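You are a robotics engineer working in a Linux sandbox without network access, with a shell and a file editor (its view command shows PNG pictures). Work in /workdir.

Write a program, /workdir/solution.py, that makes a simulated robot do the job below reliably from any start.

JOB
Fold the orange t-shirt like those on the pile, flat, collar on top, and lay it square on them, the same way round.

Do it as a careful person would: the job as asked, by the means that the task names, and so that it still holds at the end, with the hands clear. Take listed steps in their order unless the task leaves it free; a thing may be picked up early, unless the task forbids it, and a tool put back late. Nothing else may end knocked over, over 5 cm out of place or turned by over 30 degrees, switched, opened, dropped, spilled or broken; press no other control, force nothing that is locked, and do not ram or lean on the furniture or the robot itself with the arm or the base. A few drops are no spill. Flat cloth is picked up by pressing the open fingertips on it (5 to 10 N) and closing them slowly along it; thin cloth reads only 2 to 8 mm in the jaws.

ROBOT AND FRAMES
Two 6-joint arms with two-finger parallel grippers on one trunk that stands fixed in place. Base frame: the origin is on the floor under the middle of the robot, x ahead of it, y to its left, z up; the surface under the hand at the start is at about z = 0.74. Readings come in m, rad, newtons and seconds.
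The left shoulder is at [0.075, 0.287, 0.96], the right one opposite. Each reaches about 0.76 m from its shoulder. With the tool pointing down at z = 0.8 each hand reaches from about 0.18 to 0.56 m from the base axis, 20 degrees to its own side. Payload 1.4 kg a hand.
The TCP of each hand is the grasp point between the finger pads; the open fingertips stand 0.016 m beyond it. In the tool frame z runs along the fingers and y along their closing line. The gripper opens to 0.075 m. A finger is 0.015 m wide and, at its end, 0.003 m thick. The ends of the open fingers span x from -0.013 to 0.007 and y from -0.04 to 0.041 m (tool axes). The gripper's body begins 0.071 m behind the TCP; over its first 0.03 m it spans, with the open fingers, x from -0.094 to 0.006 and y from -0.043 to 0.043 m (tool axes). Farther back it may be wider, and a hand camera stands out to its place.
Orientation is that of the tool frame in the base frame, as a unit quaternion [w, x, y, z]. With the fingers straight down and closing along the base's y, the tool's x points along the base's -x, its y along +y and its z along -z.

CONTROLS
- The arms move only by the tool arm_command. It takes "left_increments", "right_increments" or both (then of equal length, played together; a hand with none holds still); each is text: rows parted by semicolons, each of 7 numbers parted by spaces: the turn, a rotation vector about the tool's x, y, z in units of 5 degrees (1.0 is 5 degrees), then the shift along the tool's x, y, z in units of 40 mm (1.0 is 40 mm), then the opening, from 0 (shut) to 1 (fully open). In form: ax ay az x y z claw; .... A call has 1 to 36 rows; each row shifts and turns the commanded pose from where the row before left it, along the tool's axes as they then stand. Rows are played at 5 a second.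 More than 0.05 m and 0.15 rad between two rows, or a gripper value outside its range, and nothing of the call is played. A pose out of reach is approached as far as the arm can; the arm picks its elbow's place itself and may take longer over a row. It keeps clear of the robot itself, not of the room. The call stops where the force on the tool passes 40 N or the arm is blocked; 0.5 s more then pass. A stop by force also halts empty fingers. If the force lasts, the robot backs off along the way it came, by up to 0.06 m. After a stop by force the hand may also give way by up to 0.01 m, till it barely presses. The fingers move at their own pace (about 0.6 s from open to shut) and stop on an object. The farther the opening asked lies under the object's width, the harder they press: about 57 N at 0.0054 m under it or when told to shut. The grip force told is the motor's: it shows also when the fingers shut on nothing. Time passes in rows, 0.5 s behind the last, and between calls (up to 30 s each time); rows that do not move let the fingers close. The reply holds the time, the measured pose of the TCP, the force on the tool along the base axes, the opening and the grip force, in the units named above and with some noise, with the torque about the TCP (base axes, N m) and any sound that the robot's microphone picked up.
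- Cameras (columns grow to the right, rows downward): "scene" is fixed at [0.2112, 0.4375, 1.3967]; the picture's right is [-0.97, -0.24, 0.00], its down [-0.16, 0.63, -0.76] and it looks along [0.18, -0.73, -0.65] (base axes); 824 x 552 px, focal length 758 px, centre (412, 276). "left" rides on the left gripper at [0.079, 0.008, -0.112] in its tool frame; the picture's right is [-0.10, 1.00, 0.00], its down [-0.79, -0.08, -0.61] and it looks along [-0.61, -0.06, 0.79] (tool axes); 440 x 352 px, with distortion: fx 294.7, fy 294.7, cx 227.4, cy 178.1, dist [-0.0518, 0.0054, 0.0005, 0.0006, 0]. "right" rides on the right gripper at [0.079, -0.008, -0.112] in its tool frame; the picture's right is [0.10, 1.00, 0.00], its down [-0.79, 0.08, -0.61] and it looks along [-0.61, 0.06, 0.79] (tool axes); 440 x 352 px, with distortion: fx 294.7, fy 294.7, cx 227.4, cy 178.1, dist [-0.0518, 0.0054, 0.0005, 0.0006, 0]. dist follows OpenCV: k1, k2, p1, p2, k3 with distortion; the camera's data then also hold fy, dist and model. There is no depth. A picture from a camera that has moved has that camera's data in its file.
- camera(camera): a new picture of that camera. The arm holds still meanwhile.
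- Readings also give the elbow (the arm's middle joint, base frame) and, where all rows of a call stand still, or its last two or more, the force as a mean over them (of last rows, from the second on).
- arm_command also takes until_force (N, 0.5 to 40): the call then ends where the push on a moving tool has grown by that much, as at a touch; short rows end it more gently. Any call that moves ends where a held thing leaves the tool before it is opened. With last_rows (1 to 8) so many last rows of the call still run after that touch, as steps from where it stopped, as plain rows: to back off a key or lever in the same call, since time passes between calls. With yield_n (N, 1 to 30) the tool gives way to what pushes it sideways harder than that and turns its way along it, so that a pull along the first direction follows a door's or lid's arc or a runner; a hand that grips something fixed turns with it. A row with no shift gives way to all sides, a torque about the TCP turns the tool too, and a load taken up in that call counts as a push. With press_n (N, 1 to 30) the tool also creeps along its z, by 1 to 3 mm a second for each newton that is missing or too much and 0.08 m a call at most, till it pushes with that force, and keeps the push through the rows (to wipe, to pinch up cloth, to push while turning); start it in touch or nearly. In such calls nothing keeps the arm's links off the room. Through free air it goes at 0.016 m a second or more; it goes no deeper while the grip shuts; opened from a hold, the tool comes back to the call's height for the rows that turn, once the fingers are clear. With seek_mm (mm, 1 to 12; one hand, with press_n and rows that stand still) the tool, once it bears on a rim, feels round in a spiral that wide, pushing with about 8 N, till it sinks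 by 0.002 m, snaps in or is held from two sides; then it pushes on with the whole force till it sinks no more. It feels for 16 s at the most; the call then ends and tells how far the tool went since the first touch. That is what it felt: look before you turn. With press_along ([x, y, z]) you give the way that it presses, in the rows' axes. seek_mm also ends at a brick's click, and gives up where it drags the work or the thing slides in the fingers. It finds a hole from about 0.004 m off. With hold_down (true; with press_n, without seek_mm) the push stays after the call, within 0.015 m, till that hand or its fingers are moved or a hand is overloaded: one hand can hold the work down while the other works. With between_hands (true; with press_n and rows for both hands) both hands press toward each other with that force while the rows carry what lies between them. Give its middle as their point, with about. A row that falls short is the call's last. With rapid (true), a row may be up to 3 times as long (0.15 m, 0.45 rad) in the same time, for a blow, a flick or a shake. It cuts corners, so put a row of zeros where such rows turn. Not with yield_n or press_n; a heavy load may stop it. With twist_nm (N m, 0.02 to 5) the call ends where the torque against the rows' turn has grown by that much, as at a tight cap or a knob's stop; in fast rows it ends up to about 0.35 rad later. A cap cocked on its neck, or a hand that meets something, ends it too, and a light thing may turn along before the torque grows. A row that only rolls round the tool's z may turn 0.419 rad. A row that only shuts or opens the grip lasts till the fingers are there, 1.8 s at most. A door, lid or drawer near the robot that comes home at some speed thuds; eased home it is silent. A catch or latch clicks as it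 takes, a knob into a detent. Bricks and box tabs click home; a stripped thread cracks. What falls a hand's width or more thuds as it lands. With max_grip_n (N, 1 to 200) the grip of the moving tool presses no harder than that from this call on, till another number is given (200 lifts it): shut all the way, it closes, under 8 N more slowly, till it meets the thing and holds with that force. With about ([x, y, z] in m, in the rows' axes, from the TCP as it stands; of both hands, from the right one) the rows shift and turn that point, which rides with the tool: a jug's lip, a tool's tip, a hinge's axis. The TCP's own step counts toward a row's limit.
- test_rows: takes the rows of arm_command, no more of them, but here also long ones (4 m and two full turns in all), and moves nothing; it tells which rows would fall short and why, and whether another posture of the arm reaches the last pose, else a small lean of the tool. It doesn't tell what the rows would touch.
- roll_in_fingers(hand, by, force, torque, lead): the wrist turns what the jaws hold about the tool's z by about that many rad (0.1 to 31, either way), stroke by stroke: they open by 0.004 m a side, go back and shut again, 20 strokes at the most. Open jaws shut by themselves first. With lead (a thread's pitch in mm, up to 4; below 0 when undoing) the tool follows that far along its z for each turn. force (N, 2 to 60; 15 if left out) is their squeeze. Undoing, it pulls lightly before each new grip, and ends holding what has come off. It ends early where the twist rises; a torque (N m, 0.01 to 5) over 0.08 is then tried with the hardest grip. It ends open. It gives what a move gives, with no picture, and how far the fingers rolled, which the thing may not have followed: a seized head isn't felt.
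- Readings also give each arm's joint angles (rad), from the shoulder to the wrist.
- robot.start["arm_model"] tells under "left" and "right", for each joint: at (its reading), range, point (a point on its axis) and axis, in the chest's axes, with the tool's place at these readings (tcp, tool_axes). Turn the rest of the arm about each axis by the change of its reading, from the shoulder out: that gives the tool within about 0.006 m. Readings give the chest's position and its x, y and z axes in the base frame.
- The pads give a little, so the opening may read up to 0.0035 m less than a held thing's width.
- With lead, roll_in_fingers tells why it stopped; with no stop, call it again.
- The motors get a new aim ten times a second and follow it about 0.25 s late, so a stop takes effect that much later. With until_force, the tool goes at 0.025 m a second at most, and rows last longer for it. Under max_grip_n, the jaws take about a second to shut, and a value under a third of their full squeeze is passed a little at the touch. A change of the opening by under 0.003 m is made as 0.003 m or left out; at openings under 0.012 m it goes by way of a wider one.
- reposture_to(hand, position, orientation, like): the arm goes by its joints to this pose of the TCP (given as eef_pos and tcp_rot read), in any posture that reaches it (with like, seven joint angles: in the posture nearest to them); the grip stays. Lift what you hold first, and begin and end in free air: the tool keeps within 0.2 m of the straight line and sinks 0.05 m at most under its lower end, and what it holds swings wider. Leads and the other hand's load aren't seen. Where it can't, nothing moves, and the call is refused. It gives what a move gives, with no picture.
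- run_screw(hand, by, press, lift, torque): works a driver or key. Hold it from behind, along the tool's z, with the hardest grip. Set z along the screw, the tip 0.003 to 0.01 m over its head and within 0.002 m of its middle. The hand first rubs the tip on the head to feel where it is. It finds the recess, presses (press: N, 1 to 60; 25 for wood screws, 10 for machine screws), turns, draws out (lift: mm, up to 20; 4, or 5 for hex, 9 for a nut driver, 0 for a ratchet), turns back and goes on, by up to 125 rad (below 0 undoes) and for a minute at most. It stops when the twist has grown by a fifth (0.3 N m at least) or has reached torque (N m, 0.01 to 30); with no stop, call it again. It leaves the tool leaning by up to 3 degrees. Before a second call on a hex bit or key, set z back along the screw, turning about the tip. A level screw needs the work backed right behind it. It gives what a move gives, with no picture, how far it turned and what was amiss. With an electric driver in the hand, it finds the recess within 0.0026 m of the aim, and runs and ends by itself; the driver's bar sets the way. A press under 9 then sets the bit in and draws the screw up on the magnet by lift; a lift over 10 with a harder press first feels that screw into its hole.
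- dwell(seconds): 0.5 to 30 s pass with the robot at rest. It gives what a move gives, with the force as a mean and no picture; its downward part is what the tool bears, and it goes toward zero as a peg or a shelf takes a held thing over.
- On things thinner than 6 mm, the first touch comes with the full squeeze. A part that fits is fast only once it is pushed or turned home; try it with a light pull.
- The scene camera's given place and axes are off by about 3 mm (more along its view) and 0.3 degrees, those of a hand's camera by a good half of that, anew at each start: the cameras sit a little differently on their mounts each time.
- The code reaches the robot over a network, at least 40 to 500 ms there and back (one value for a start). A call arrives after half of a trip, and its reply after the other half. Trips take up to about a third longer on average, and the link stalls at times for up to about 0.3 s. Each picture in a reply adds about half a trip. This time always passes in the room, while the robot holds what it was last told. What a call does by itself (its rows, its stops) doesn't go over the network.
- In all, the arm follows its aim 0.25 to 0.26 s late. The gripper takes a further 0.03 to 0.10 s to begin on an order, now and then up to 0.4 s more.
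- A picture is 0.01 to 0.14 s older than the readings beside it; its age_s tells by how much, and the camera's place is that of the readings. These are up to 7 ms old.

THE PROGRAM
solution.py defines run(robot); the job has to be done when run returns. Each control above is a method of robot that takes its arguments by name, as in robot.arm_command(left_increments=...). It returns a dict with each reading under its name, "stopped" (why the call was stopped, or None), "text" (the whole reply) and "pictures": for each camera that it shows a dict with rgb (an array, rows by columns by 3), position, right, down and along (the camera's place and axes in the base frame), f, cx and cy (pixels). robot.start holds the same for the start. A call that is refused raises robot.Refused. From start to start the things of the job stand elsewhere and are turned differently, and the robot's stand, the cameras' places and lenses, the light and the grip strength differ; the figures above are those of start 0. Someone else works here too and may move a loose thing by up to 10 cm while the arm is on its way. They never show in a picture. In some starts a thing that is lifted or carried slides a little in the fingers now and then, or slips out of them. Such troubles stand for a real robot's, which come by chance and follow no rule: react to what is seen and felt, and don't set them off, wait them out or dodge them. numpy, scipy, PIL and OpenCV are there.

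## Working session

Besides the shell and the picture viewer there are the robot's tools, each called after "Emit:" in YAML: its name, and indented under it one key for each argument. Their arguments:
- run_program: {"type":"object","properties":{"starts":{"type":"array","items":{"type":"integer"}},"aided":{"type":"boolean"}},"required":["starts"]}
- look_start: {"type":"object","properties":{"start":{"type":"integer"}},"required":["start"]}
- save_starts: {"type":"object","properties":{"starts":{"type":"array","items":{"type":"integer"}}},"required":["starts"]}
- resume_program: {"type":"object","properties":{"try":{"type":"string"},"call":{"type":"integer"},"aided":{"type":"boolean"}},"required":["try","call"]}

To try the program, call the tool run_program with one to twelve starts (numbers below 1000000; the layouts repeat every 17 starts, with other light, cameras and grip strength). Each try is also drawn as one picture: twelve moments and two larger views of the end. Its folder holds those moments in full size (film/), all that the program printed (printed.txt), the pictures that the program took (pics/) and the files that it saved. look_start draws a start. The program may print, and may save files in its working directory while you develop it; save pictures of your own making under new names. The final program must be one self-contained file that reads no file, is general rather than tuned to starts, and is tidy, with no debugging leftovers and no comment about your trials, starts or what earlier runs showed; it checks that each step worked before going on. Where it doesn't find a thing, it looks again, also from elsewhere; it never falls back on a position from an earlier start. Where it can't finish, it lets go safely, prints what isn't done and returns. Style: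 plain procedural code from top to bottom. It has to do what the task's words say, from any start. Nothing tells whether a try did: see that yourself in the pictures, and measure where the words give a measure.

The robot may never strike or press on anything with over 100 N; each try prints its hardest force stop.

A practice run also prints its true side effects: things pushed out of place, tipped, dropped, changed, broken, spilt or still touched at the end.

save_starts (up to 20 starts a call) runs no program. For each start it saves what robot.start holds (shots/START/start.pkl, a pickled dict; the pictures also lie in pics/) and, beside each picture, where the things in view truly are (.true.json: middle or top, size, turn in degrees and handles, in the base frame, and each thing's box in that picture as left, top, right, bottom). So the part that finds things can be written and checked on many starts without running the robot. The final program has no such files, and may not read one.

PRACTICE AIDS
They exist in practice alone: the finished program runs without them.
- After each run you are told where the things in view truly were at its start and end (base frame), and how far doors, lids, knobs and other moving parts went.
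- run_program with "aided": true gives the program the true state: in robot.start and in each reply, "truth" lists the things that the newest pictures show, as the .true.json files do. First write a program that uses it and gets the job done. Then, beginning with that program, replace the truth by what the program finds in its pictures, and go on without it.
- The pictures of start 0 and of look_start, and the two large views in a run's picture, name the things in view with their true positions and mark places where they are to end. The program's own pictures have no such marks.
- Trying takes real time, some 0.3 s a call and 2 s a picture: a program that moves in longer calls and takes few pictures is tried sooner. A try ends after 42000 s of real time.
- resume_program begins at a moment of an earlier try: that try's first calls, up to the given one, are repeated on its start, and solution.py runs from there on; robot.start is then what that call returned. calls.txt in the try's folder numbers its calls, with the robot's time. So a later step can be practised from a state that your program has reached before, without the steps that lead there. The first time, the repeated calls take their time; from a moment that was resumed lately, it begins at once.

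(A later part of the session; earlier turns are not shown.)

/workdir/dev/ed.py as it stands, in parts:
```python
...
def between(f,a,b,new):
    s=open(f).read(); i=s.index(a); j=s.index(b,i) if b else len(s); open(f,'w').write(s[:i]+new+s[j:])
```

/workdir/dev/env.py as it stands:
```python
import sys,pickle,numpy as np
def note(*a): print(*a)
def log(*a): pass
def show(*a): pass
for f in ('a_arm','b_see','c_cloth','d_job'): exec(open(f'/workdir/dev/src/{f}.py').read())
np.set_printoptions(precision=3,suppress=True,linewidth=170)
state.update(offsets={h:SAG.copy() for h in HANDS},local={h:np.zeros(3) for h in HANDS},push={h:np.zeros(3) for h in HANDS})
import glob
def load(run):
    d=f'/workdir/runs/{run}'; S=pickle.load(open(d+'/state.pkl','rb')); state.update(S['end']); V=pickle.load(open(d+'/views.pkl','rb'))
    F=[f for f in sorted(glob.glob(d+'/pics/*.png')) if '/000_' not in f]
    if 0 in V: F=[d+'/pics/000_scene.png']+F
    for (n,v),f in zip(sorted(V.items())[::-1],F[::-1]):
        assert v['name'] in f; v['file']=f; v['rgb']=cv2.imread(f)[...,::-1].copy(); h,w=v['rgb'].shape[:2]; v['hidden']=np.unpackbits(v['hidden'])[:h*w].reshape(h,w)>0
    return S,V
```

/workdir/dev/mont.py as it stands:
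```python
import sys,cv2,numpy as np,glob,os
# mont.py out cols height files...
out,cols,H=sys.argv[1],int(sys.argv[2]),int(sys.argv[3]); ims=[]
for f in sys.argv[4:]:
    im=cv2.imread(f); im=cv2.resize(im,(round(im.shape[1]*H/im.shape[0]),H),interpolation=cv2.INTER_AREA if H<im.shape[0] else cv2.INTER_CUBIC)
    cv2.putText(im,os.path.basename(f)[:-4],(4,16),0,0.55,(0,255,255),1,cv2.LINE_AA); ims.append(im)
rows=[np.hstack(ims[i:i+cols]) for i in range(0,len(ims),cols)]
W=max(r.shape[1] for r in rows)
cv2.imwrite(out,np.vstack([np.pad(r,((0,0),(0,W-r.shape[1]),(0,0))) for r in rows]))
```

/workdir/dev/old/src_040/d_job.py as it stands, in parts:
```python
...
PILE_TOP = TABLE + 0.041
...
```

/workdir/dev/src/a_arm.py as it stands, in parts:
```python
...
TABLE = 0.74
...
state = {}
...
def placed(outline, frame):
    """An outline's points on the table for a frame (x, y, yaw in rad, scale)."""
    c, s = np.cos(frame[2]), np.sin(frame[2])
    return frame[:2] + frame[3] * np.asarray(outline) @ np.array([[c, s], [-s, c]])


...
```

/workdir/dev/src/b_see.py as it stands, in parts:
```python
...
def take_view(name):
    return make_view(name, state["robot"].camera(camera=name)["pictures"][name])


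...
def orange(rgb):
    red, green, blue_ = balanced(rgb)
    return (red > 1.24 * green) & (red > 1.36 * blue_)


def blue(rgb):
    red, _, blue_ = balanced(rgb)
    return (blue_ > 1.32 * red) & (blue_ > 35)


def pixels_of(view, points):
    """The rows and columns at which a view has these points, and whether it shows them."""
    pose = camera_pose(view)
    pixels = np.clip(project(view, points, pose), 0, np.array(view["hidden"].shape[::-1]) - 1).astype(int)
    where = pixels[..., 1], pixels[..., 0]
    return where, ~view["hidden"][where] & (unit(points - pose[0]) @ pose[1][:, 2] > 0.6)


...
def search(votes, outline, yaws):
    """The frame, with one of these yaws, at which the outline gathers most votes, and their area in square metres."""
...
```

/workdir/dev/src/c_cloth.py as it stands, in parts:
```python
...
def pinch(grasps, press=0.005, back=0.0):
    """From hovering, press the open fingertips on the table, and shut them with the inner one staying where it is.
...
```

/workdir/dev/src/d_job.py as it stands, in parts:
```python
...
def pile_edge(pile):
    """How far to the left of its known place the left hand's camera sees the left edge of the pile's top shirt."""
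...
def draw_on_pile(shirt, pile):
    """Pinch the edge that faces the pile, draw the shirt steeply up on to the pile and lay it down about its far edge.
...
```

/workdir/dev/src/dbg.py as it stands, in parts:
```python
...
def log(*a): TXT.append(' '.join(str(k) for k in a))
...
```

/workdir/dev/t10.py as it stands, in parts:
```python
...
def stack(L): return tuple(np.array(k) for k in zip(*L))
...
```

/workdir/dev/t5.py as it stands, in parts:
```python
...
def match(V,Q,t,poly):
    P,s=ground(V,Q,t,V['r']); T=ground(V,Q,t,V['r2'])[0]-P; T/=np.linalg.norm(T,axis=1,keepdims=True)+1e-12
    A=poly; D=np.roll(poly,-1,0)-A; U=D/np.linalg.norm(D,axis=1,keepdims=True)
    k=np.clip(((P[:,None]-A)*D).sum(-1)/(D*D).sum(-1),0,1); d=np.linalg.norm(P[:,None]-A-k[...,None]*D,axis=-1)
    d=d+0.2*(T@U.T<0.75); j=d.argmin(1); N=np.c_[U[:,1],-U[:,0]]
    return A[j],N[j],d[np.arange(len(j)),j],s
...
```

View /tmp/m.png

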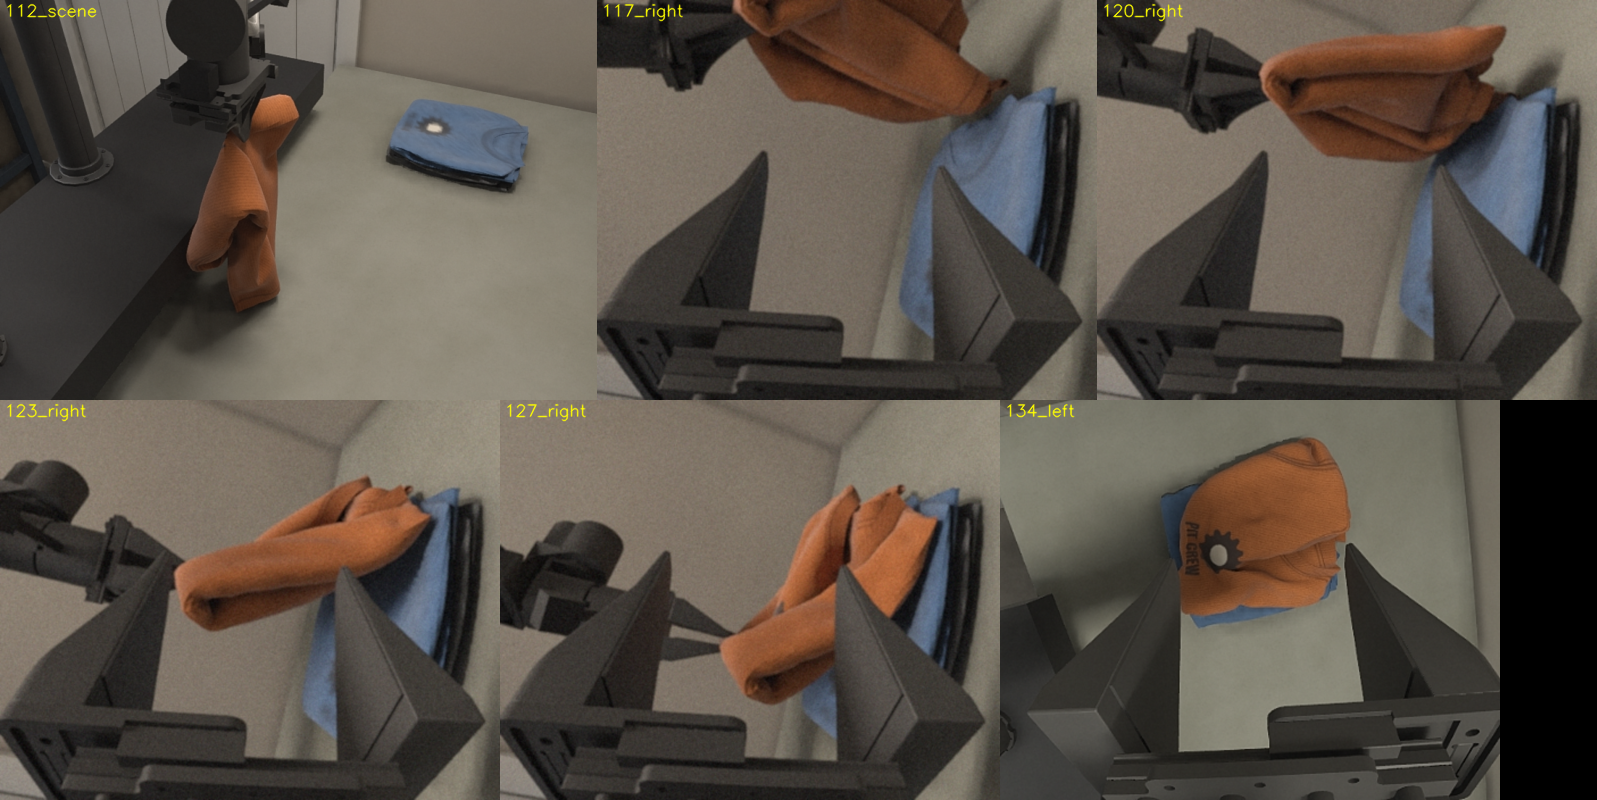

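```bash
cd /workdir/dev && cat > t41.py <<'P'
import re,glob,sys,ast,numpy as np
R={}
for d in sorted(glob.glob('/workdir/runs/0[67]*')):
    run=d.split('/')[-1]
    if run[:3] not in sys.argv[1:]: continue
    try: T=open(d+'/log.txt').read().split('\n')
    except: continue
    t={}
    for l in T:
        m=re.match(r"TELL (\w+) blue (\[.*?\]) (-?\d+) (\[\[.*\]\]) sep (\d+) top ([\d.]+)",l)
        if m: t[m.group(1)]=(ast.literal_eval(m.group(2)),int(m.group(3)),np.array(ast.literal_eval(m.group(4))),int(m.group(5)))
    if 'start' not in t or 'end' not in t: continue
    s,e=t['start'],t['end']; C=s[2]; n=int(run.split('start')[1])
    yaw=np.degrees(np.arctan2(C[1,1]+C[2,1]-C[0,1]-C[3,1],C[1,0]+C[2,0]-C[0,0]-C[3,0]))
    R.setdefault((n%17,n),[]).append(f"{run[:3]}: slid{e[0][1]:3d}/{e[1]:2d} sep{s[3]:3d}>{e[3]:3d} a{C[:,0].mean():4.0f} y{yaw:3.0f}")
for k in sorted(R): print(f"{k[0]:2d} {k[1]:2d}",' | '.join(R[k]))
P
python3 t41.py 065 070 071 072 073
```

```text
 0 34 070: slid  0/ 0 sep 24> 58 a  14 y -0 | 071: slid  2/ 1 sep 25> 47 a  12 y -0 | 072: slid  0/ 0 sep 26> 66 a  14 y -4
 1 35 070: slid 10/ 2 sep 22> 37 a -12 y -3 | 071: slid  0/ 0 sep 31> 49 a -16 y-16 | 072: slid  0/ 0 sep 30> 56 a -12 y -4
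 2 36 070: slid 20/ 2 sep 33> 66 a  -6 y -1 | 071: slid 15/ 1 sep 34> 66 a  -9 y  3 | 072: slid  0/ 0 sep 33> 48 a   0 y -1
 3 54 073: slid  8/ 0 sep 24> 72 a -26 y -3
 3 71 073: slid 27/ 5 sep 12>152 a -18 y -1
 4 55 073: slid  0/ 0 sep 26> 59 a -10 y -2
 4 72 073: slid 14/ 1 sep 26> 71 a -10 y  3
 5 22 070: slid  0/ 0 sep 41> 44 a  14 y  9 | 071: slid  8/ 1 sep 25> 58 a  22 y  3 | 072: slid 13/ 1 sep 37> 86 a  21 y  3
 6 40 070: slid  0/ 0 sep 20> 26 a   2 y  1 | 071: slid  0/ 0 sep 22> 95 a  16 y -0 | 072: slid 17/ 1 sep 13> 75 a   4 y -3
 7 58 073: slid  0/ 0 sep 28> 57 a   1 y  1
 7 75 073: slid 60/14 sep 30> 96 a  -4 y -6
 8 42 070: slid  1/ 0 sep 28> 32 a   1 y  3 | 071: slid  9/ 1 sep 22> 21 a  14 y -2 | 072: slid 27/ 4 sep 31> 42 a  12 y 11
 9 60 073: slid 20/ 2 sep 33> 91 a -36 y  8
 9 77 073: slid 16/ 1 sep 22> 53 a -32 y  2
10 44 070: slid 13/ 3 sep 20> 54 a  -1 y -5 | 071: slid  0/ 0 sep 20> 71 a   3 y -0 | 072: slid  0/ 0 sep 10> 47 a  -2 y -6
11 62 073: slid  0/ 0 sep 28> 64 a -13 y  6
11 79 073: slid  0/ 0 sep 47> 76 a -14 y 12
12 46 070: slid  0/ 0 sep 13> 20 a -18 y -1 | 071: slid  7/ 0 sep 23> 75 a -14 y -2 | 072: slid 19/ 0 sep 23> 98 a -14 y  1
13 47 070: slid  0/ 0 sep 11> 31 a  54 y -2 | 071: slid  0/ 0 sep 13> 49 a  54 y -5 | 072: slid  0/ 0 sep 12> 44 a  60 y  3
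14 48 070: slid 46/ 8 sep 20> 29 a -10 y -0 | 071: slid  6/ 2 sep 24>140 a  -8 y  1 | 072: slid 18/ 3 sep 21> 34 a -13 y -2
15 49 070: slid 25/ 3 sep 28> 73 a  -8 y  7 | 071: slid 16/ 0 sep 25> 59 a -10 y  5 | 072: slid  1/ 0 sep 34> 64 a  -8 y  3
16 33 070: slid 23/ 2 sep 16>130 a  20 y  3 | 071: slid  0/ 0 sep  8> 46 a  24 y  0 | 072: slid 20/ 3 sep 20> 89 a   7 y -5
```

```bash
cd /workdir/dev && for v in 041 046 059 061 065 070 071; do echo "== $v"; awk '/^def draw_on_pile/,/^def [a-z_]*\(.*\):$/{if(/^def /&&!/draw_on_pile/)exit} /^def draw_on_pile/{f=1} f&&/way|lay =|for slope|^ +\(/{print}' old/src_$v/d_job.py | cut -c1-200 | head -8; done; cat > t42.py <<'P'
import glob,sys,pickle,numpy as np
for b in sys.argv[1:]:
    out=[]
    for d in sorted(glob.glob(f'/workdir/runs/{b}_*')):
        try: L=pickle.load(open(d+'/log.pkl','rb'))
        except: continue
        B=[t for n,tag,r,c in L for t in r.get('truth',[]) if 'blue' in t['name']]; O=[t for n,tag,r,c in L for t in r.get('truth',[]) if 'own_corners' in t]
        if not B: continue
        out.append(f"{np.linalg.norm(np.subtract(B[-1]['centre'],B[0]['centre']))*1e3:.0f}/{np.linalg.norm(np.subtract(*O[-1]['own_corners'][:2]))*1e3:.0f}")
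    print(b,' '.join(out))
P
python3 t42.py 041 043 044 045 046 047 048 049 050 051 052 053 054 055 056 057 058 059 060 061 062 063 064 065 066 067 068 069 070 071 072 073
```

```text
== 041
== 046
== 059
== 061
        (0.1, 0.13), (0.073, 0.145), (0.048, 0.145), (0.033, 0.125), (0.017, 0.095), (0.006, 0.07), (0, 0.052))]
== 065
    lay = [(drawn - half + radius * np.cos(np.radians(slope)), 0.045 + radius * np.sin(np.radians(slope)), lean)
           for slope, drawn, lean in ((57, -0.008, 15), (50, -0.006, 12), (40, -0.001, 6), (30, 0.004, 0),
                                      (18, 0.008, 0), (8, 0.009, 0), (2, 0.009, 0))]
== 070
    lay = [(drawn - half + radius * np.cos(np.radians(slope)), 0.045 + radius * np.sin(np.radians(slope)), lean)
           for slope, drawn, lean in ((57, -0.008, 15), (50, -0.006, 12), (40, -0.001, 6), (30, 0.004, 0),
                                      (18, 0.008, 0), (8, 0.009, 0), (2, 0.009, 0))]
== 071
    way = [(start[1] - 0.01, 0.045), (start[1] - 0.01, 0.08), (start[1] + 0.005, 0.115, 6),
           (-0.17, radius - 0.03, 12), (-0.095, radius - 0.014, 15)]
    path = plan({"left": [goal(*point) for point in way]}, {"left": (4, 1, 1)})["left"]
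    lay = [goal(pivot + drawn + radius * np.cos(np.radians(slope)), 0.045 + radius * np.sin(np.radians(slope)), lean)
           for slope, drawn, lean in ((54, -0.006, 14), (48, -0.004, 11), (40, -0.001, 6), (30, 0.004, 0),
                                      (18, 0.008, 0), (8, 0.009, 0), (2, 0.009, 0))]
    away = [(tip + 0.024 * heading(yaw + 90) + high * UP, axes, 0.052) for high in (0, 0.005, 0.03, 0.08)]
    path = plan({"left": lay + away}, {"left": (4, 1, 1)})["left"]
041 0/110 1/58 0/63 0/122 0/104 0/104
043 13/97
044 32/99
045 2/90
046 13/63 0/103 0/90 0/108 22/105 0/79 0/110 19/106 29/93 1/108 16/127 23/109
047 1/95
048 3/87
049 1/89
050 0/93
051 34/103
052 3/99
053 2/92
054 39/114
055 0/85
056 21/113
057 15/93
058 0/99
059 20/118 0/78 0/64 0/62 14/107 1/105 0/75 0/118 0/144 18/131 1/83 34/106
060 1/93
061 3/61 36/86 0/93 28/113 0/55 25/94 0/112 25/99 37/97 40/90 46/101 22/84
062 44/92
063 0/203
064 0/71
065 13/102 26/109 18/106 16/91 25/133 0/121 22/90 1/89 22/117 0/76 0/80 21/105
066 0/137
067 10/125
068 19/102
069 26/134
070 0/44 24/130 0/58 10/37 21/66 0/26 1/32 14/54 0/20 0/31 48/29 26/73
071 8/58 0/46 2/47 0/49 16/66 0/95 9/21 0/71 7/75 0/49 6/140 17/59
072 14/86 21/89 0/66 0/56 0/48 18/75 28/42 0/47 20/98 0/44 18/34 1/64
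073 9/72 0/59 0/57 21/91 0/64 27/152 15/71 62/96 18/53 0/77
```

```bash
cd /workdir/dev && for v in 041 046 059 070; do echo "== $v"; grep -n "^def " old/src_$v/d_job.py | tr '\n' ' ' | cut -c1-700; echo; done; python3 - <<'P'
import re
for v,name in (('041',None),('046',None),('059',None),('070',None)):
    s=open(f'old/src_{v}/d_job.py').read()
    for m in re.finditer(r'^def (\w+)\(.*?(?=^def |\Z)',s,re.S|re.M):
        if 'pile' in m.group(1) and 'pinch(' in m.group(0):
            print('==',v,m.group(1)); print('\n'.join(l for l in m.group(0).split('\n') if re.search(r'way|held|^ +\(|def goal|return|H *=',l) and '#D' not in l)[:1500])
P
```

```text
== 041
9:def survey(scene): 27:def find_pile(first=(0.43, 0.4)): 54:def see_unfolded(frame): 69:def see_folded(target, yaw, pile): 83:def fold_side(shirt, side, goal, half_width): 129:def work_frame(frame): 139:def fold_in_half(shirt): 168:def slide(way, surface, lengthwise): 190:def slide_strip(frame): 198:def slide_folded(frame, goal): 211:def look_close(thing, colour, raised): 223:def draw_on_pile(shirt, pile): 266:def offset_from(frame, goal): 271:def attempt(step, *arguments): 280:def fold(shirt, half_width): 299:def beside(pile, table): 307:def lay_on_pile(shirt, table): 329:def job(): 

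== 046
8:def survey(scene): 26:def find_pile(first=(0.43, 0.4)): 53:def see_unfolded(frame): 68:def see_folded(target, yaw, pile): 82:def fold_side(shirt, side, goal, half_width): 129:def work_frame(frame): 139:def fold_in_half(shirt): 171:def slide(way, surface, lengthwise): 193:def slide_strip(frame): 201:def slide_folded(frame, goal, firmer): 218:def draw_on_pile(shirt, pile): 260:def offset_from(frame, goal): 265:def attempt(step, *arguments): 276:def fold(shirt, half_width): 295:def beside(pile, table): 303:def lay_on_pile(shirt, table): 326:def job(): 

== 059
8:def survey(scene): 26:def find_pile(first=(0.43, 0.4)): 53:def see_unfolded(frame): 68:def see_folded(target, yaw, pile): 82:def fold_side(shirt, side, goal, half_width): 129:def work_frame(frame): 139:def fold_in_half(shirt): 171:def slide(way, surface, lengthwise): 193:def slide_strip(frame): 201:def slide_folded(frame, goal, firmer): 218:def draw_on_pile(shirt, pile): 264:def offset_from(frame, goal): 269:def attempt(step, *arguments): 280:def fold(shirt, half_width): 299:def beside(pile, table): 307:def lay_on_pile(shirt, table): 330:def job(): 

== 070
8:def survey(scene): 26:def find_pile(first=(0.43, 0.4)): 53:def see_unfolded(frame): 68:def see_folded(target, yaw, pile): 82:def fold_side(shirt, side, goal, half_width): 130:def work_frame(frame): 140:def fold_in_half(shirt): 175:def slide(way, surface, lengthwise): 197:def slide_strip(frame): 205:def slide_folded(frame, goal, firmer): 222:def draw_on_pile(shirt, pile): 265:def offset_from(frame, goal): 270:def attempt(step, *arguments): 281:def fold(shirt, half_width): 300:def beside(pile, table): 308:def lay_on_pile(shirt, table): 330:def job(): 

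== 041 draw_on_pile
    held = np.array([0.02, shirt["outline"][1, 1] - 0.044])
    grasp = plan_pinches({"left": (placed(held, frame), np.degrees(frame[2]) - 90)}, 0.07)["left"]
    start, end = within(grasp["spot"], place), held + [0, 0.016]
    def goal(across, height, gap=0.0):
        return np.r_[placed([track(at) + DRAWBAR * track(at, 1), across], place), TABLE + height], tool(yaw), gap
== 046 draw_on_pile
    held = np.array([0.02, shirt["outline"][1, 1] - 0.05 - 0.006 * repeats])
    grasp = plan_pinches({"left": (placed(held, frame), np.degrees(frame[2]) - 90)}, OPEN)["left"]
    start, end = within(grasp["spot"], place), np.array([held[0], 0.09])
    line = held[0] - 0.023 - 0.22 * within(placed([0, -0.1], frame), place)[0]
    def goal(across, height):
        return np.r_[placed([along, across], place), TABLE + height], tool(yaw), 0.0
== 059 draw_on_pile
    held = np.array([0.02, shirt["outline"][1, 1] - 0.05 - 0.006 * repeats])
    grasp = plan_pinches({"left": (placed(held, frame), np.degrees(frame[2]) - 90)}, OPEN)["left"]
    start, end = within(grasp["spot"], place), np.array([held[0] - 0.002, 0.087])
    line = held[0] - 0.031 - 0.22 * within(placed([0, -0.1], frame), place)[0]
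    def goal(across, height, lean):
        return np.r_[placed([along, across], place), TABLE + height], tool(yaw, lean, yaw - 103), 0.0
== 070 draw_on_pile
    held = np.array([0.02, half - 0.052 - 0.005 * repeats])
    grasp = plan_pinches({"left": (placed(held, frame), np.degrees(frame[2]) - 90)}, OPEN, 2.5)["left"]
    start, radius = within(grasp["spot"], place), half + held[1] + 0.01
    line = held[0] - 0.016 - 0.22 * within(placed([0, -0.1], frame), place)[0]
    def goal(across, height, lean=0):
        along = np.interp(across, [start[1] + 0.015, start[1] + 0.08, 0, 0.07], [start[0], line, line, held[0] - 0.006])
        return np.r_[placed([along, across], place), TABLE + height], tool(yaw, lean, yaw + 90), 0.0
                                      (18, 0.008, 0), (8, 0.009, 0), (2, 0.009, 0))]
```

```bash
cd /workdir/dev && sed -n 223,263p old/src_041/d_job.py | cut -c1-190; sed -n 226,245p old/src_046/d_job.py | cut -c1-190;  sed -n 236,243p old/src_070/d_job.py | cut -c1-190
```

```text
def draw_on_pile(shirt, pile):
    """Pinch the edge that faces the pile, lift it and draw the shirt slowly up on to the pile.

    The pinch lies toward the collar, or the hem's corner would hang down and get tucked under. So the shirt
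    trails the hand aslant, and the hand steers it like a trailer, on a curve that ends with the shirt square.
    """
    place = look_close(pile, blue, 0.021)["frame"]
    shirt = look_close(shirt, orange, 0.0)
    frame, yaw = shirt["frame"], np.degrees(place[2])
    held = np.array([0.02, shirt["outline"][1, 1] - 0.044])
    grasp = plan_pinches({"left": (placed(held, frame), np.degrees(frame[2]) - 90)}, 0.07)["left"]
    start, end = within(grasp["spot"], place), held + [0, 0.016]
    slopes = np.tan(SLANT - np.array([wrapped(frame[2] - place[2]), 0]))
    track = CubicHermiteSpline([start[1], end[1]], [start[0], end[0]] - DRAWBAR * slopes, slopes)

    def goal(across, height, gap=0.0):
        at = np.clip(across, start[1], end[1])
        return np.r_[placed([track(at) + DRAWBAR * track(at, 1), across], place), TABLE + height], tool(yaw), gap

    lift = [(start[1] - 0.01, 0.045), (start[1] - 0.01, 0.08), (start[1] + 0.015, 0.12), (-0.17, 0.12), (-0.14, 0.12)]
    cross = [(across, 0.12) for across in np.arange(-0.11, 0.02, 0.03)] + [(end[1] - 0.04, 0.095), (end[1] - 0.02, 0.065)]
    path = plan({"left": [goal(*point) for point in lift + cross]})["left"]
    travel(poses_for({"left": goal_over(grasp, 0.11)}) | {"right": look_pose("right", place[:2], path[:3] + path[-3:])})
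    show("right")  #D
    move({"left": hover(grasp, 0.05)})
    show("left")  #D
    pinch({"left": grasp}, 0.005)
    move({"left": [pinch_pose(grasp, TABLE + 0.015, 0.0)] + path[:len(lift)]}, 0.02)
    check_hold(["left"])
    show("right")  #D
    move({"left": path[len(lift):len(lift) + 3]}, 0.005); show("right")  #D
    move({"left": path[len(lift) + 3:]}, 0.005)
    show("right")  #D
    move(plan({"left": [goal(end[1], 0.06)] * 2}), 0.005)
    tip, axes, _ = goal(end[1], 0.06)
    move(plan({"left": [(tip + 0.021 * heading(yaw + 90) + high * UP, axes, 0.045) for high in (0, 0.005, 0.03, 0.08)]}), 0.03)
    show("right")  #D
    park(["right"])
    state["place"] = place  #D


    yaw, repeats = np.degrees(place[2]), min(state["repeats"], 2)
    held = np.array([0.02, shirt["outline"][1, 1] - 0.05 - 0.006 * repeats])
    grasp = plan_pinches({"left": (placed(held, frame), np.degrees(frame[2]) - 90)}, OPEN)["left"]
    start, end = within(grasp["spot"], place), np.array([held[0], 0.09])
    line = held[0] - 0.023 - 0.22 * within(placed([0, -0.1], frame), place)[0]

    def goal(across, height):
        along = np.interp(across, [start[1], start[1] + 0.08, end[1] - 0.06, end[1]], [start[0], line, line, end[0]])
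        return np.r_[placed([along, across], place), TABLE + height], tool(yaw), 0.0

    lift = [(start[1] - 0.01, 0.045), (start[1] - 0.015, 0.08)]
    near = [(start[1] + 0.015, 0.12), (-0.14, 0.12), (-0.1, 0.12), (-0.06, 0.115)]
    cross = [(-0.02, 0.11), (0.03, 0.11), (end[1] - 0.018, 0.11), (end[1] - 0.008, 0.085), (end[1], 0.06)]
    path = plan({"left": [goal(*point) for point in lift + near + cross]})["left"]
    travel(poses_for({"left": goal_over(grasp, 0.11)}))
    move({"left": hover(grasp, 0.05)})
    show("left")  #D
    pinch({"left": grasp}, 0.065 * np.sum((grasp["spot"] - shoulder("left")[:2]) ** 2) - 0.004)
    move({"left": [pinch_pose(grasp, TABLE + 0.015, 0.0)] + path[:2] + path[1:2]}, 0.02)
    show("left"); note("off", "gap", gap_of("left"))  #D
        along = np.interp(across, [start[1] + 0.015, start[1] + 0.08, 0, 0.07], [start[0], line, line, held[0] - 0.006])
        return np.r_[placed([along, across], place), TABLE + height], tool(yaw, lean, yaw + 90), 0.0

    lay = [(drawn - half + radius * np.cos(np.radians(slope)), 0.045 + radius * np.sin(np.radians(slope)), lean)
           for slope, drawn, lean in ((57, -0.008, 15), (50, -0.006, 12), (40, -0.001, 6), (30, 0.004, 0),
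                                      (18, 0.008, 0), (8, 0.009, 0), (2, 0.009, 0))]
    top = lay[0]
    lift = [(start[1] - 0.01, 0.045), (start[1] - 0.01, 0.08)]
```

```bash
cd /workdir/dev && python3 fin.py /tmp/f70.png 330 '070*' && python3 fin.py /tmp/f72.png 330 '072*' && sed -n 243,256p old/src_070/d_job.py | cut -c1-200; grep -n "climb\|way = \|(-0.17" /workdir/runs/072_start22/solution.py 2>/dev/null | head; ls /workdir/runs/072_start22
```

```text
    lift = [(start[1] - 0.01, 0.045), (start[1] - 0.01, 0.08)]
    near = [(start[1] + 0.005, 0.115, 6), (-0.17, top[1] - 0.048, 12), (-0.1, top[1] - 0.033, 15), (top[0] - 0.035, top[1] - 0.028, 15)]
    path = plan({"left": [goal(*point) for point in lift + near + lay]}, {"left": (4, 1, 1)})["left"]
    travel(poses_for({"left": goal_over(grasp, 0.11)}))
    move({"left": hover(grasp, 0.05)})
    tell("start")  #D
    pinch({"left": grasp}, 0.065 * np.sum((grasp["spot"] - shoulder("left")[:2]) ** 2) - 0.004)
    move({"left": [pinch_pose(grasp, TABLE + 0.015, 0.0)] + path[:2] + path[1:2]}, 0.02)
    note("off", "gap", gap_of("left"))  #D
    if gap_of("left") < 0.0057 - 0.001 * repeats:
        move({"left": [path[0], pinch_pose(grasp, TABLE + 0.015, 0.0)] + [pinch_pose(grasp, TABLE + 0.015, 0.05)] * 2}, 0.02)
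        raise Trouble("the left hand has not got all layers of the shirt")
    move({"left": path[2:6]}, 0.012)
    move({"left": path[6:8]}, 0.005)
314:    away = [hand for hand in hands if np.linalg.norm(aim_of(hand)[0] - parked(hand)[0]) > 0.03]
888:    way = [(start - 0.002, 0.02, 0), (start - 0.015, 0.05, 0.05), (start - 0.05, 0.075, 0.2), (start - 0.1, 0.085, 0.4),
919:    way = np.array(way)
954:    way = [points[0]]
970:def climb(goal, pile, pivot, radius):
984:        log("   climb", across, round(before, 4), round(shift, 4), [k["centre"] for k in TRUTH.values() if "blue" in k["name"]])  #D
988:    note("off", "climb", round(before, 3), round(widened, 3), round(slid, 3))  #D
1009:    way = [(start[1] - 0.01, 0.045), (start[1] - 0.01, 0.08), (start[1] + 0.005, 0.115, 6),
1010:           (-0.17, radius - 0.03, 12), (-0.095, radius - 0.014, 15)]
1022:    widened, slid = climb(goal, pile, -half - 0.008, radius)
calls.txt
film
film.png
log.pkl
log.txt
pics
printed.txt
solution.py
state.pkl
views.pkl
```

View /tmp/f70.png

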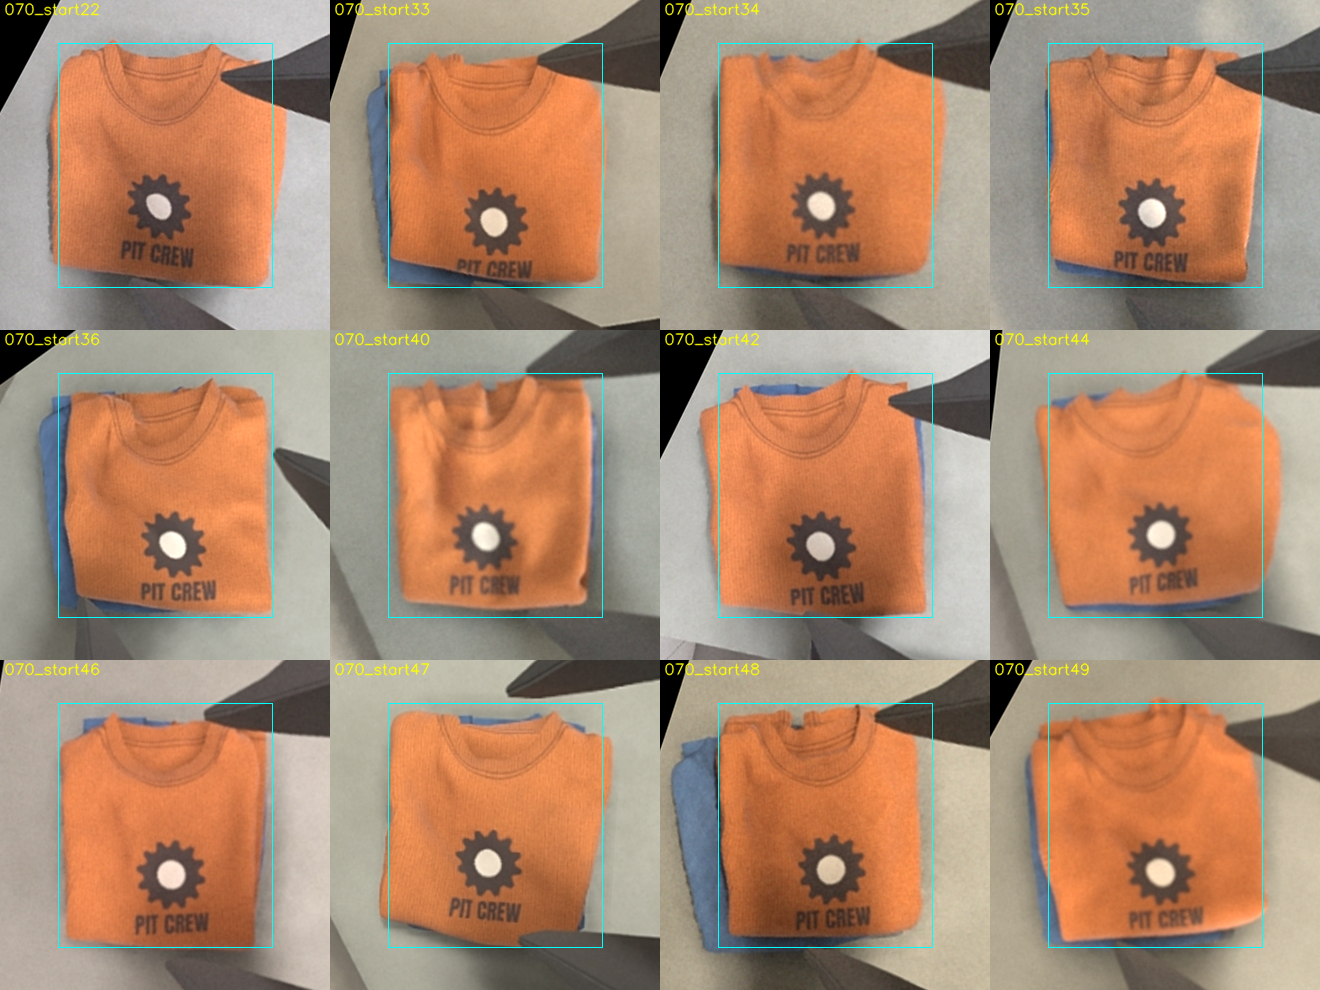

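View /tmp/f72.png

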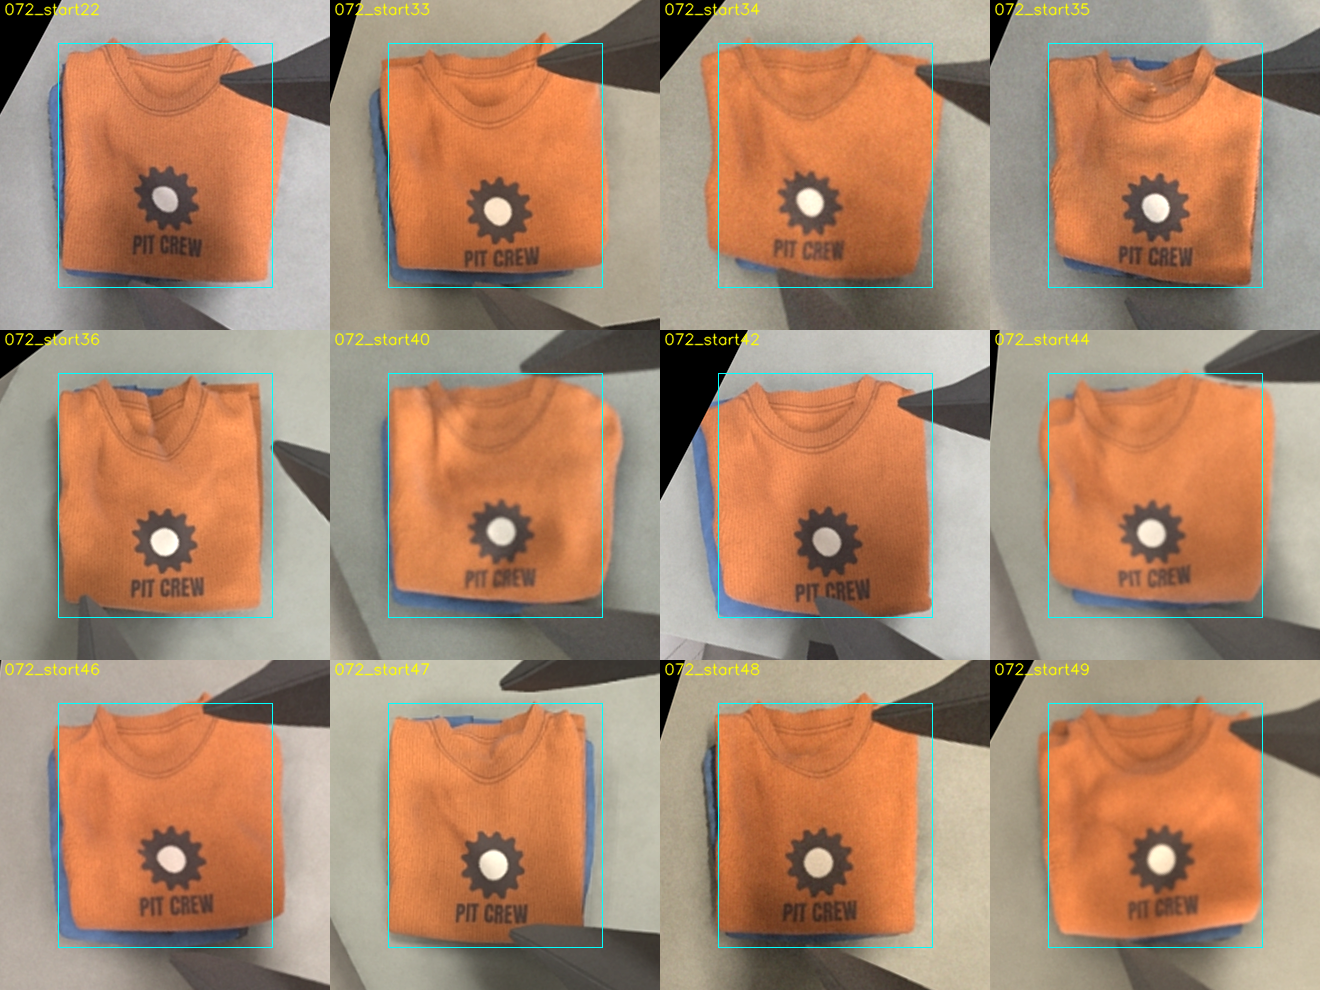

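```bash
cd /workdir/dev && cat src/x63.py; python3 mont.py /tmp/m.png 2 440 /workdir/runs/073_start60/pics/000_scene.png $(ls /workdir/runs/073_start60/pics/*_left.png | tail -14 | head -3)
```

```text
def climb(goal, pile, pivot, radius):
    pts=[goal(a, 0.045 + min(0.92 * radius, np.sqrt(radius ** 2 - (a - pivot) ** 2)) - b, 15) for a,b in ((-0.072, 0.04), (-0.061, 0.031), (-0.051, 0.022), (-0.041, 0.011), (-0.031, 0.003), (-0.02, 0))]
    path=plan({"left": pts}, {"left": (4, 1, 1)})["left"]
    if pile["frame"][1]>0.405:
        move({"left":path[:3]},0.007); tell("a")
        state["reply"]=state["robot"].dwell(seconds=10); tell("b")
        move({"left":path[3:]},0.007)
    else:
        move({"left":path},0.007)
    take_view("left")
    return 0.0,0.0
```

View /tmp/m.png

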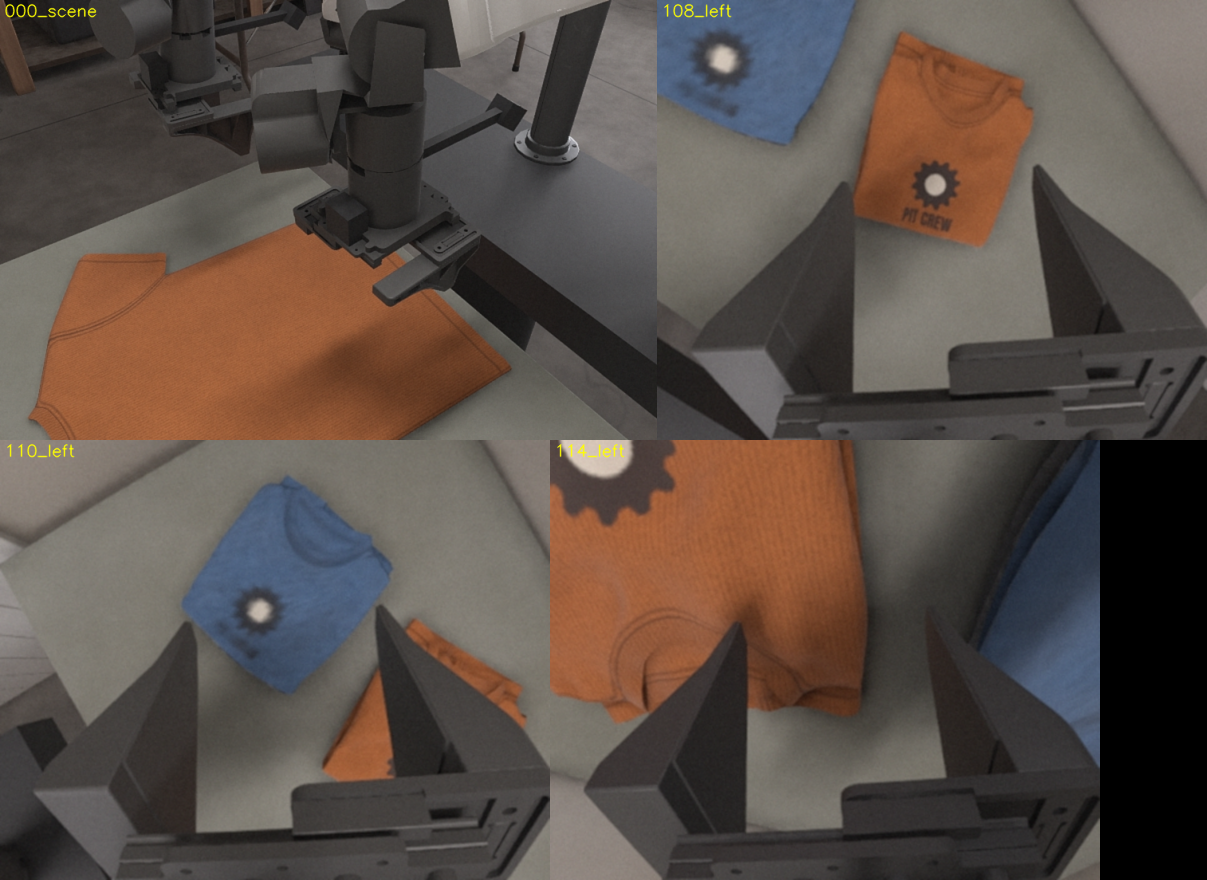

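```bash
cd /workdir/dev && cat > t43.py <<'P'
from env import *
import re,glob
ims=[]; seen={}
for d in sorted(glob.glob('/workdir/runs/07[23]*')):
    run=d.split('/')[-1]; lay=int(run.split('start')[1])%17
    if lay in seen: continue
    St,V=load(run); T=open(d+'/log.txt').read().split('\n'); seen[lay]=1
    ns=[int(m.group(1)) for l in T for m in [re.match(r"\[(\d+)\] look_at<.*(?:survey|find_shirt)",l)] if m]
    v=V[ns[0]]; xs=np.arange(0.6,1.05,0.002); ys=np.arange(-0.1,0.25,0.004)
    G=np.stack([*np.meshgrid(xs,ys,indexing='ij'),np.full((len(xs),len(ys)),TABLE)],-1); w,sh=pixels_of(v,G)
    im=cv2.GaussianBlur(v['rgb'].astype('f4'),(0,0),1)[w]; ok=sh&~cv2.dilate(orange(v['rgb']).astype('u1'),np.ones((9,9)))[w].astype(bool)
    g=np.abs(im[3:]-im[:-3]).sum(-1); g[~(ok[3:]&ok[:-3])]=np.nan; p=np.nan_to_num(np.nanmedian(g,1)*(np.isfinite(g).sum(1)>25))
    print(lay,run,'edge',xs[p.argmax()+1].round(3),p.max().round(),'assumed',np.round(state['table'],3),'pile',state['pile']['frame'][:2].round(2),'wanted far corner',placed(state['pile']['outline']+[0,-0.28],state['pile']['frame'])[:,0].max().round(3),'near',placed(state['pile']['outline']+[0,-0.28],state['pile']['frame'])[:,0].min().round(3))
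P
python3 t43.py 2>/dev/null | sort -n
```

```text
0 072_start34 edge 0.854 33.0 assumed [0.158 0.717] pile [0.39 0.35] wanted far corner 0.486 near 0.242
1 072_start35 edge 0.792 26.0 assumed [0.134 0.694] pile [0.41 0.4 ] wanted far corner 0.514 near 0.277
2 072_start36 edge 0.79 51.0 assumed [0.142 0.693] pile [0.38 0.41] wanted far corner 0.659 near 0.364
3 073_start54 edge 0.902 36.0 assumed [0.221 0.776] pile [0.5  0.35] wanted far corner 0.588 near 0.344
4 073_start55 edge 0.844 30.0 assumed [0.204 0.759] pile [0.44 0.53] wanted far corner 0.578 near 0.342
5 072_start22 edge 0.892 3.0 assumed [0.133 0.697] pile [0.36 0.38] wanted far corner 0.476 near 0.248
6 072_start40 edge 0.888 51.0 assumed [0.204 0.756] pile [0.52 0.38] wanted far corner 0.552 near 0.261
7 073_start58 edge 0.796 29.0 assumed [0.141 0.711] pile [0.42 0.44] wanted far corner 0.547 near 0.315
8 072_start42 edge 0.802 30.0 assumed [0.138 0.712] pile [0.3  0.46] wanted far corner 0.493 near 0.226
9 073_start60 edge 0.854 37.0 assumed [0.142 0.707] pile [0.49 0.43] wanted far corner 0.755 near 0.46
10 072_start44 edge 0.9 34.0 assumed [0.225 0.787] pile [0.54 0.39] wanted far corner 0.581 near 0.301
11 073_start62 edge 0.832 32.0 assumed [0.165 0.739] pile [0.4 0.4] wanted far corner 0.647 near 0.358
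12 072_start46 edge 0.898 3.0 assumed [0.166 0.722] pile [0.45 0.47] wanted far corner 0.554 near 0.324
13 072_start47 edge 0.882 35.0 assumed [0.216 0.803] pile [0.43 0.36] wanted far corner 0.444 near 0.154
14 072_start48 edge 0.624 4.0 assumed [0.14  0.704] pile [0.47 0.35] wanted far corner 0.552 near 0.299
15 072_start49 edge 0.838 44.0 assumed [0.186 0.743] pile [0.5  0.46] wanted far corner 0.732 near 0.452
16 072_start33 edge 0.84 33.0 assumed [0.147 0.705] pile [0.35 0.33] wanted far corner 0.434 near 0.18
```

```bash
cd /workdir/dev && python3 mont.py /tmp/m.png 4 352 $(for r in 54 55 62 79; do ls /workdir/runs/073_start$r/pics/*_left.png | tail -3 | sed -n '1p;3p'; done)
```

```text
(no output)
```

View /tmp/m.png

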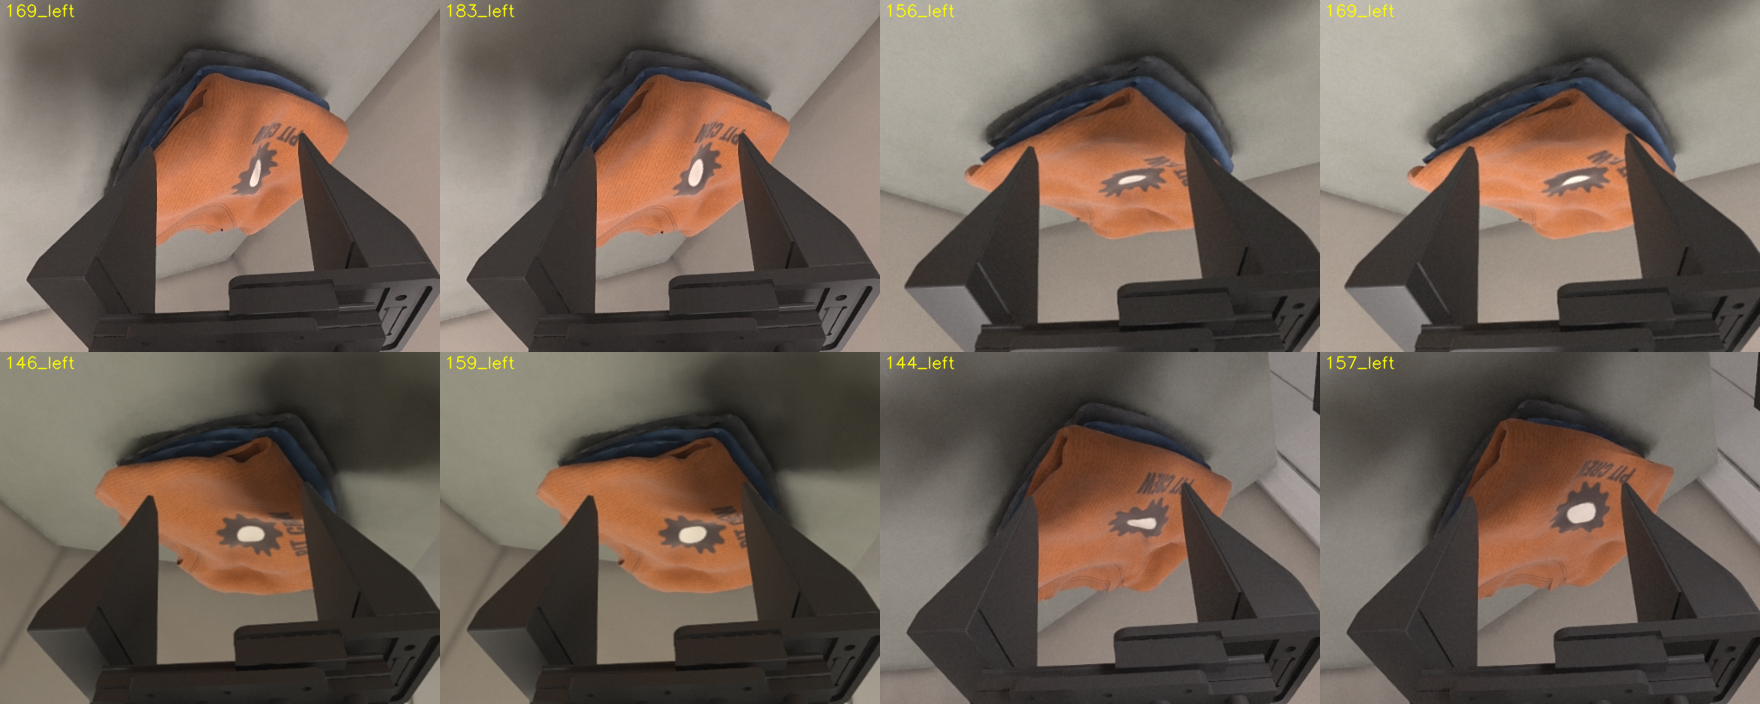

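```bash
cd /workdir/dev && cat ed.py && python3 - <<'P'
from ed import *
between(D,'def pile_edge(pile):','def draw_on_pile(','''def slide_of(pile):
    """How far to the left of its known place the left hand's camera sees the pile's top shirt, by its left edge."""
    view, beyond = take_view("left"), np.arange(-0.03, 0.06, 0.0005)
    spots = np.stack(np.meshgrid(np.arange(0, 0.051, 0.01), pile["outline"][1, 1] - 0.005 + beyond, indexing="ij"), -1)
    where, shown = pixels_of(view, np.dstack([placed(spots, pile["frame"]), np.full(spots.shape[:2], PILE_TOP)]))
    votes = np.where(blue(view["rgb"]), 1, orange(view["rgb"]) - 1)[where] * shown
    return max(0.0, np.median(beyond[votes.cumsum(1).argmax(1)]))


''')
P
grep -n "def draw_on_pile" -B3 -A3 src/d_job.py
```

```text
A,B,C,D,G=('/workdir/dev/src/'+k for k in('a_arm.py','b_see.py','c_cloth.py','d_job.py','dbg.py'))
def sub(f,a,b):
    s=open(f).read(); assert s.count(a)==1,(f,a,s.count(a)); open(f,'w').write(s.replace(a,b))
def between(f,a,b,new):
    s=open(f).read(); i=s.index(a); j=s.index(b,i) if b else len(s); open(f,'w').write(s[:i]+new+s[j:])
254-    return max(0.0, np.median(beyond[votes.cumsum(1).argmax(1)]))
255-
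256-
257:def draw_on_pile(shirt, pile):
258-    """Pinch the edge that faces the pile, draw the shirt steeply up on to the pile and lay it down about its far edge.
259-
260-    At a flatter slope the shirt would push the pile along, and hanging free it would fall open. The pinch lies
```

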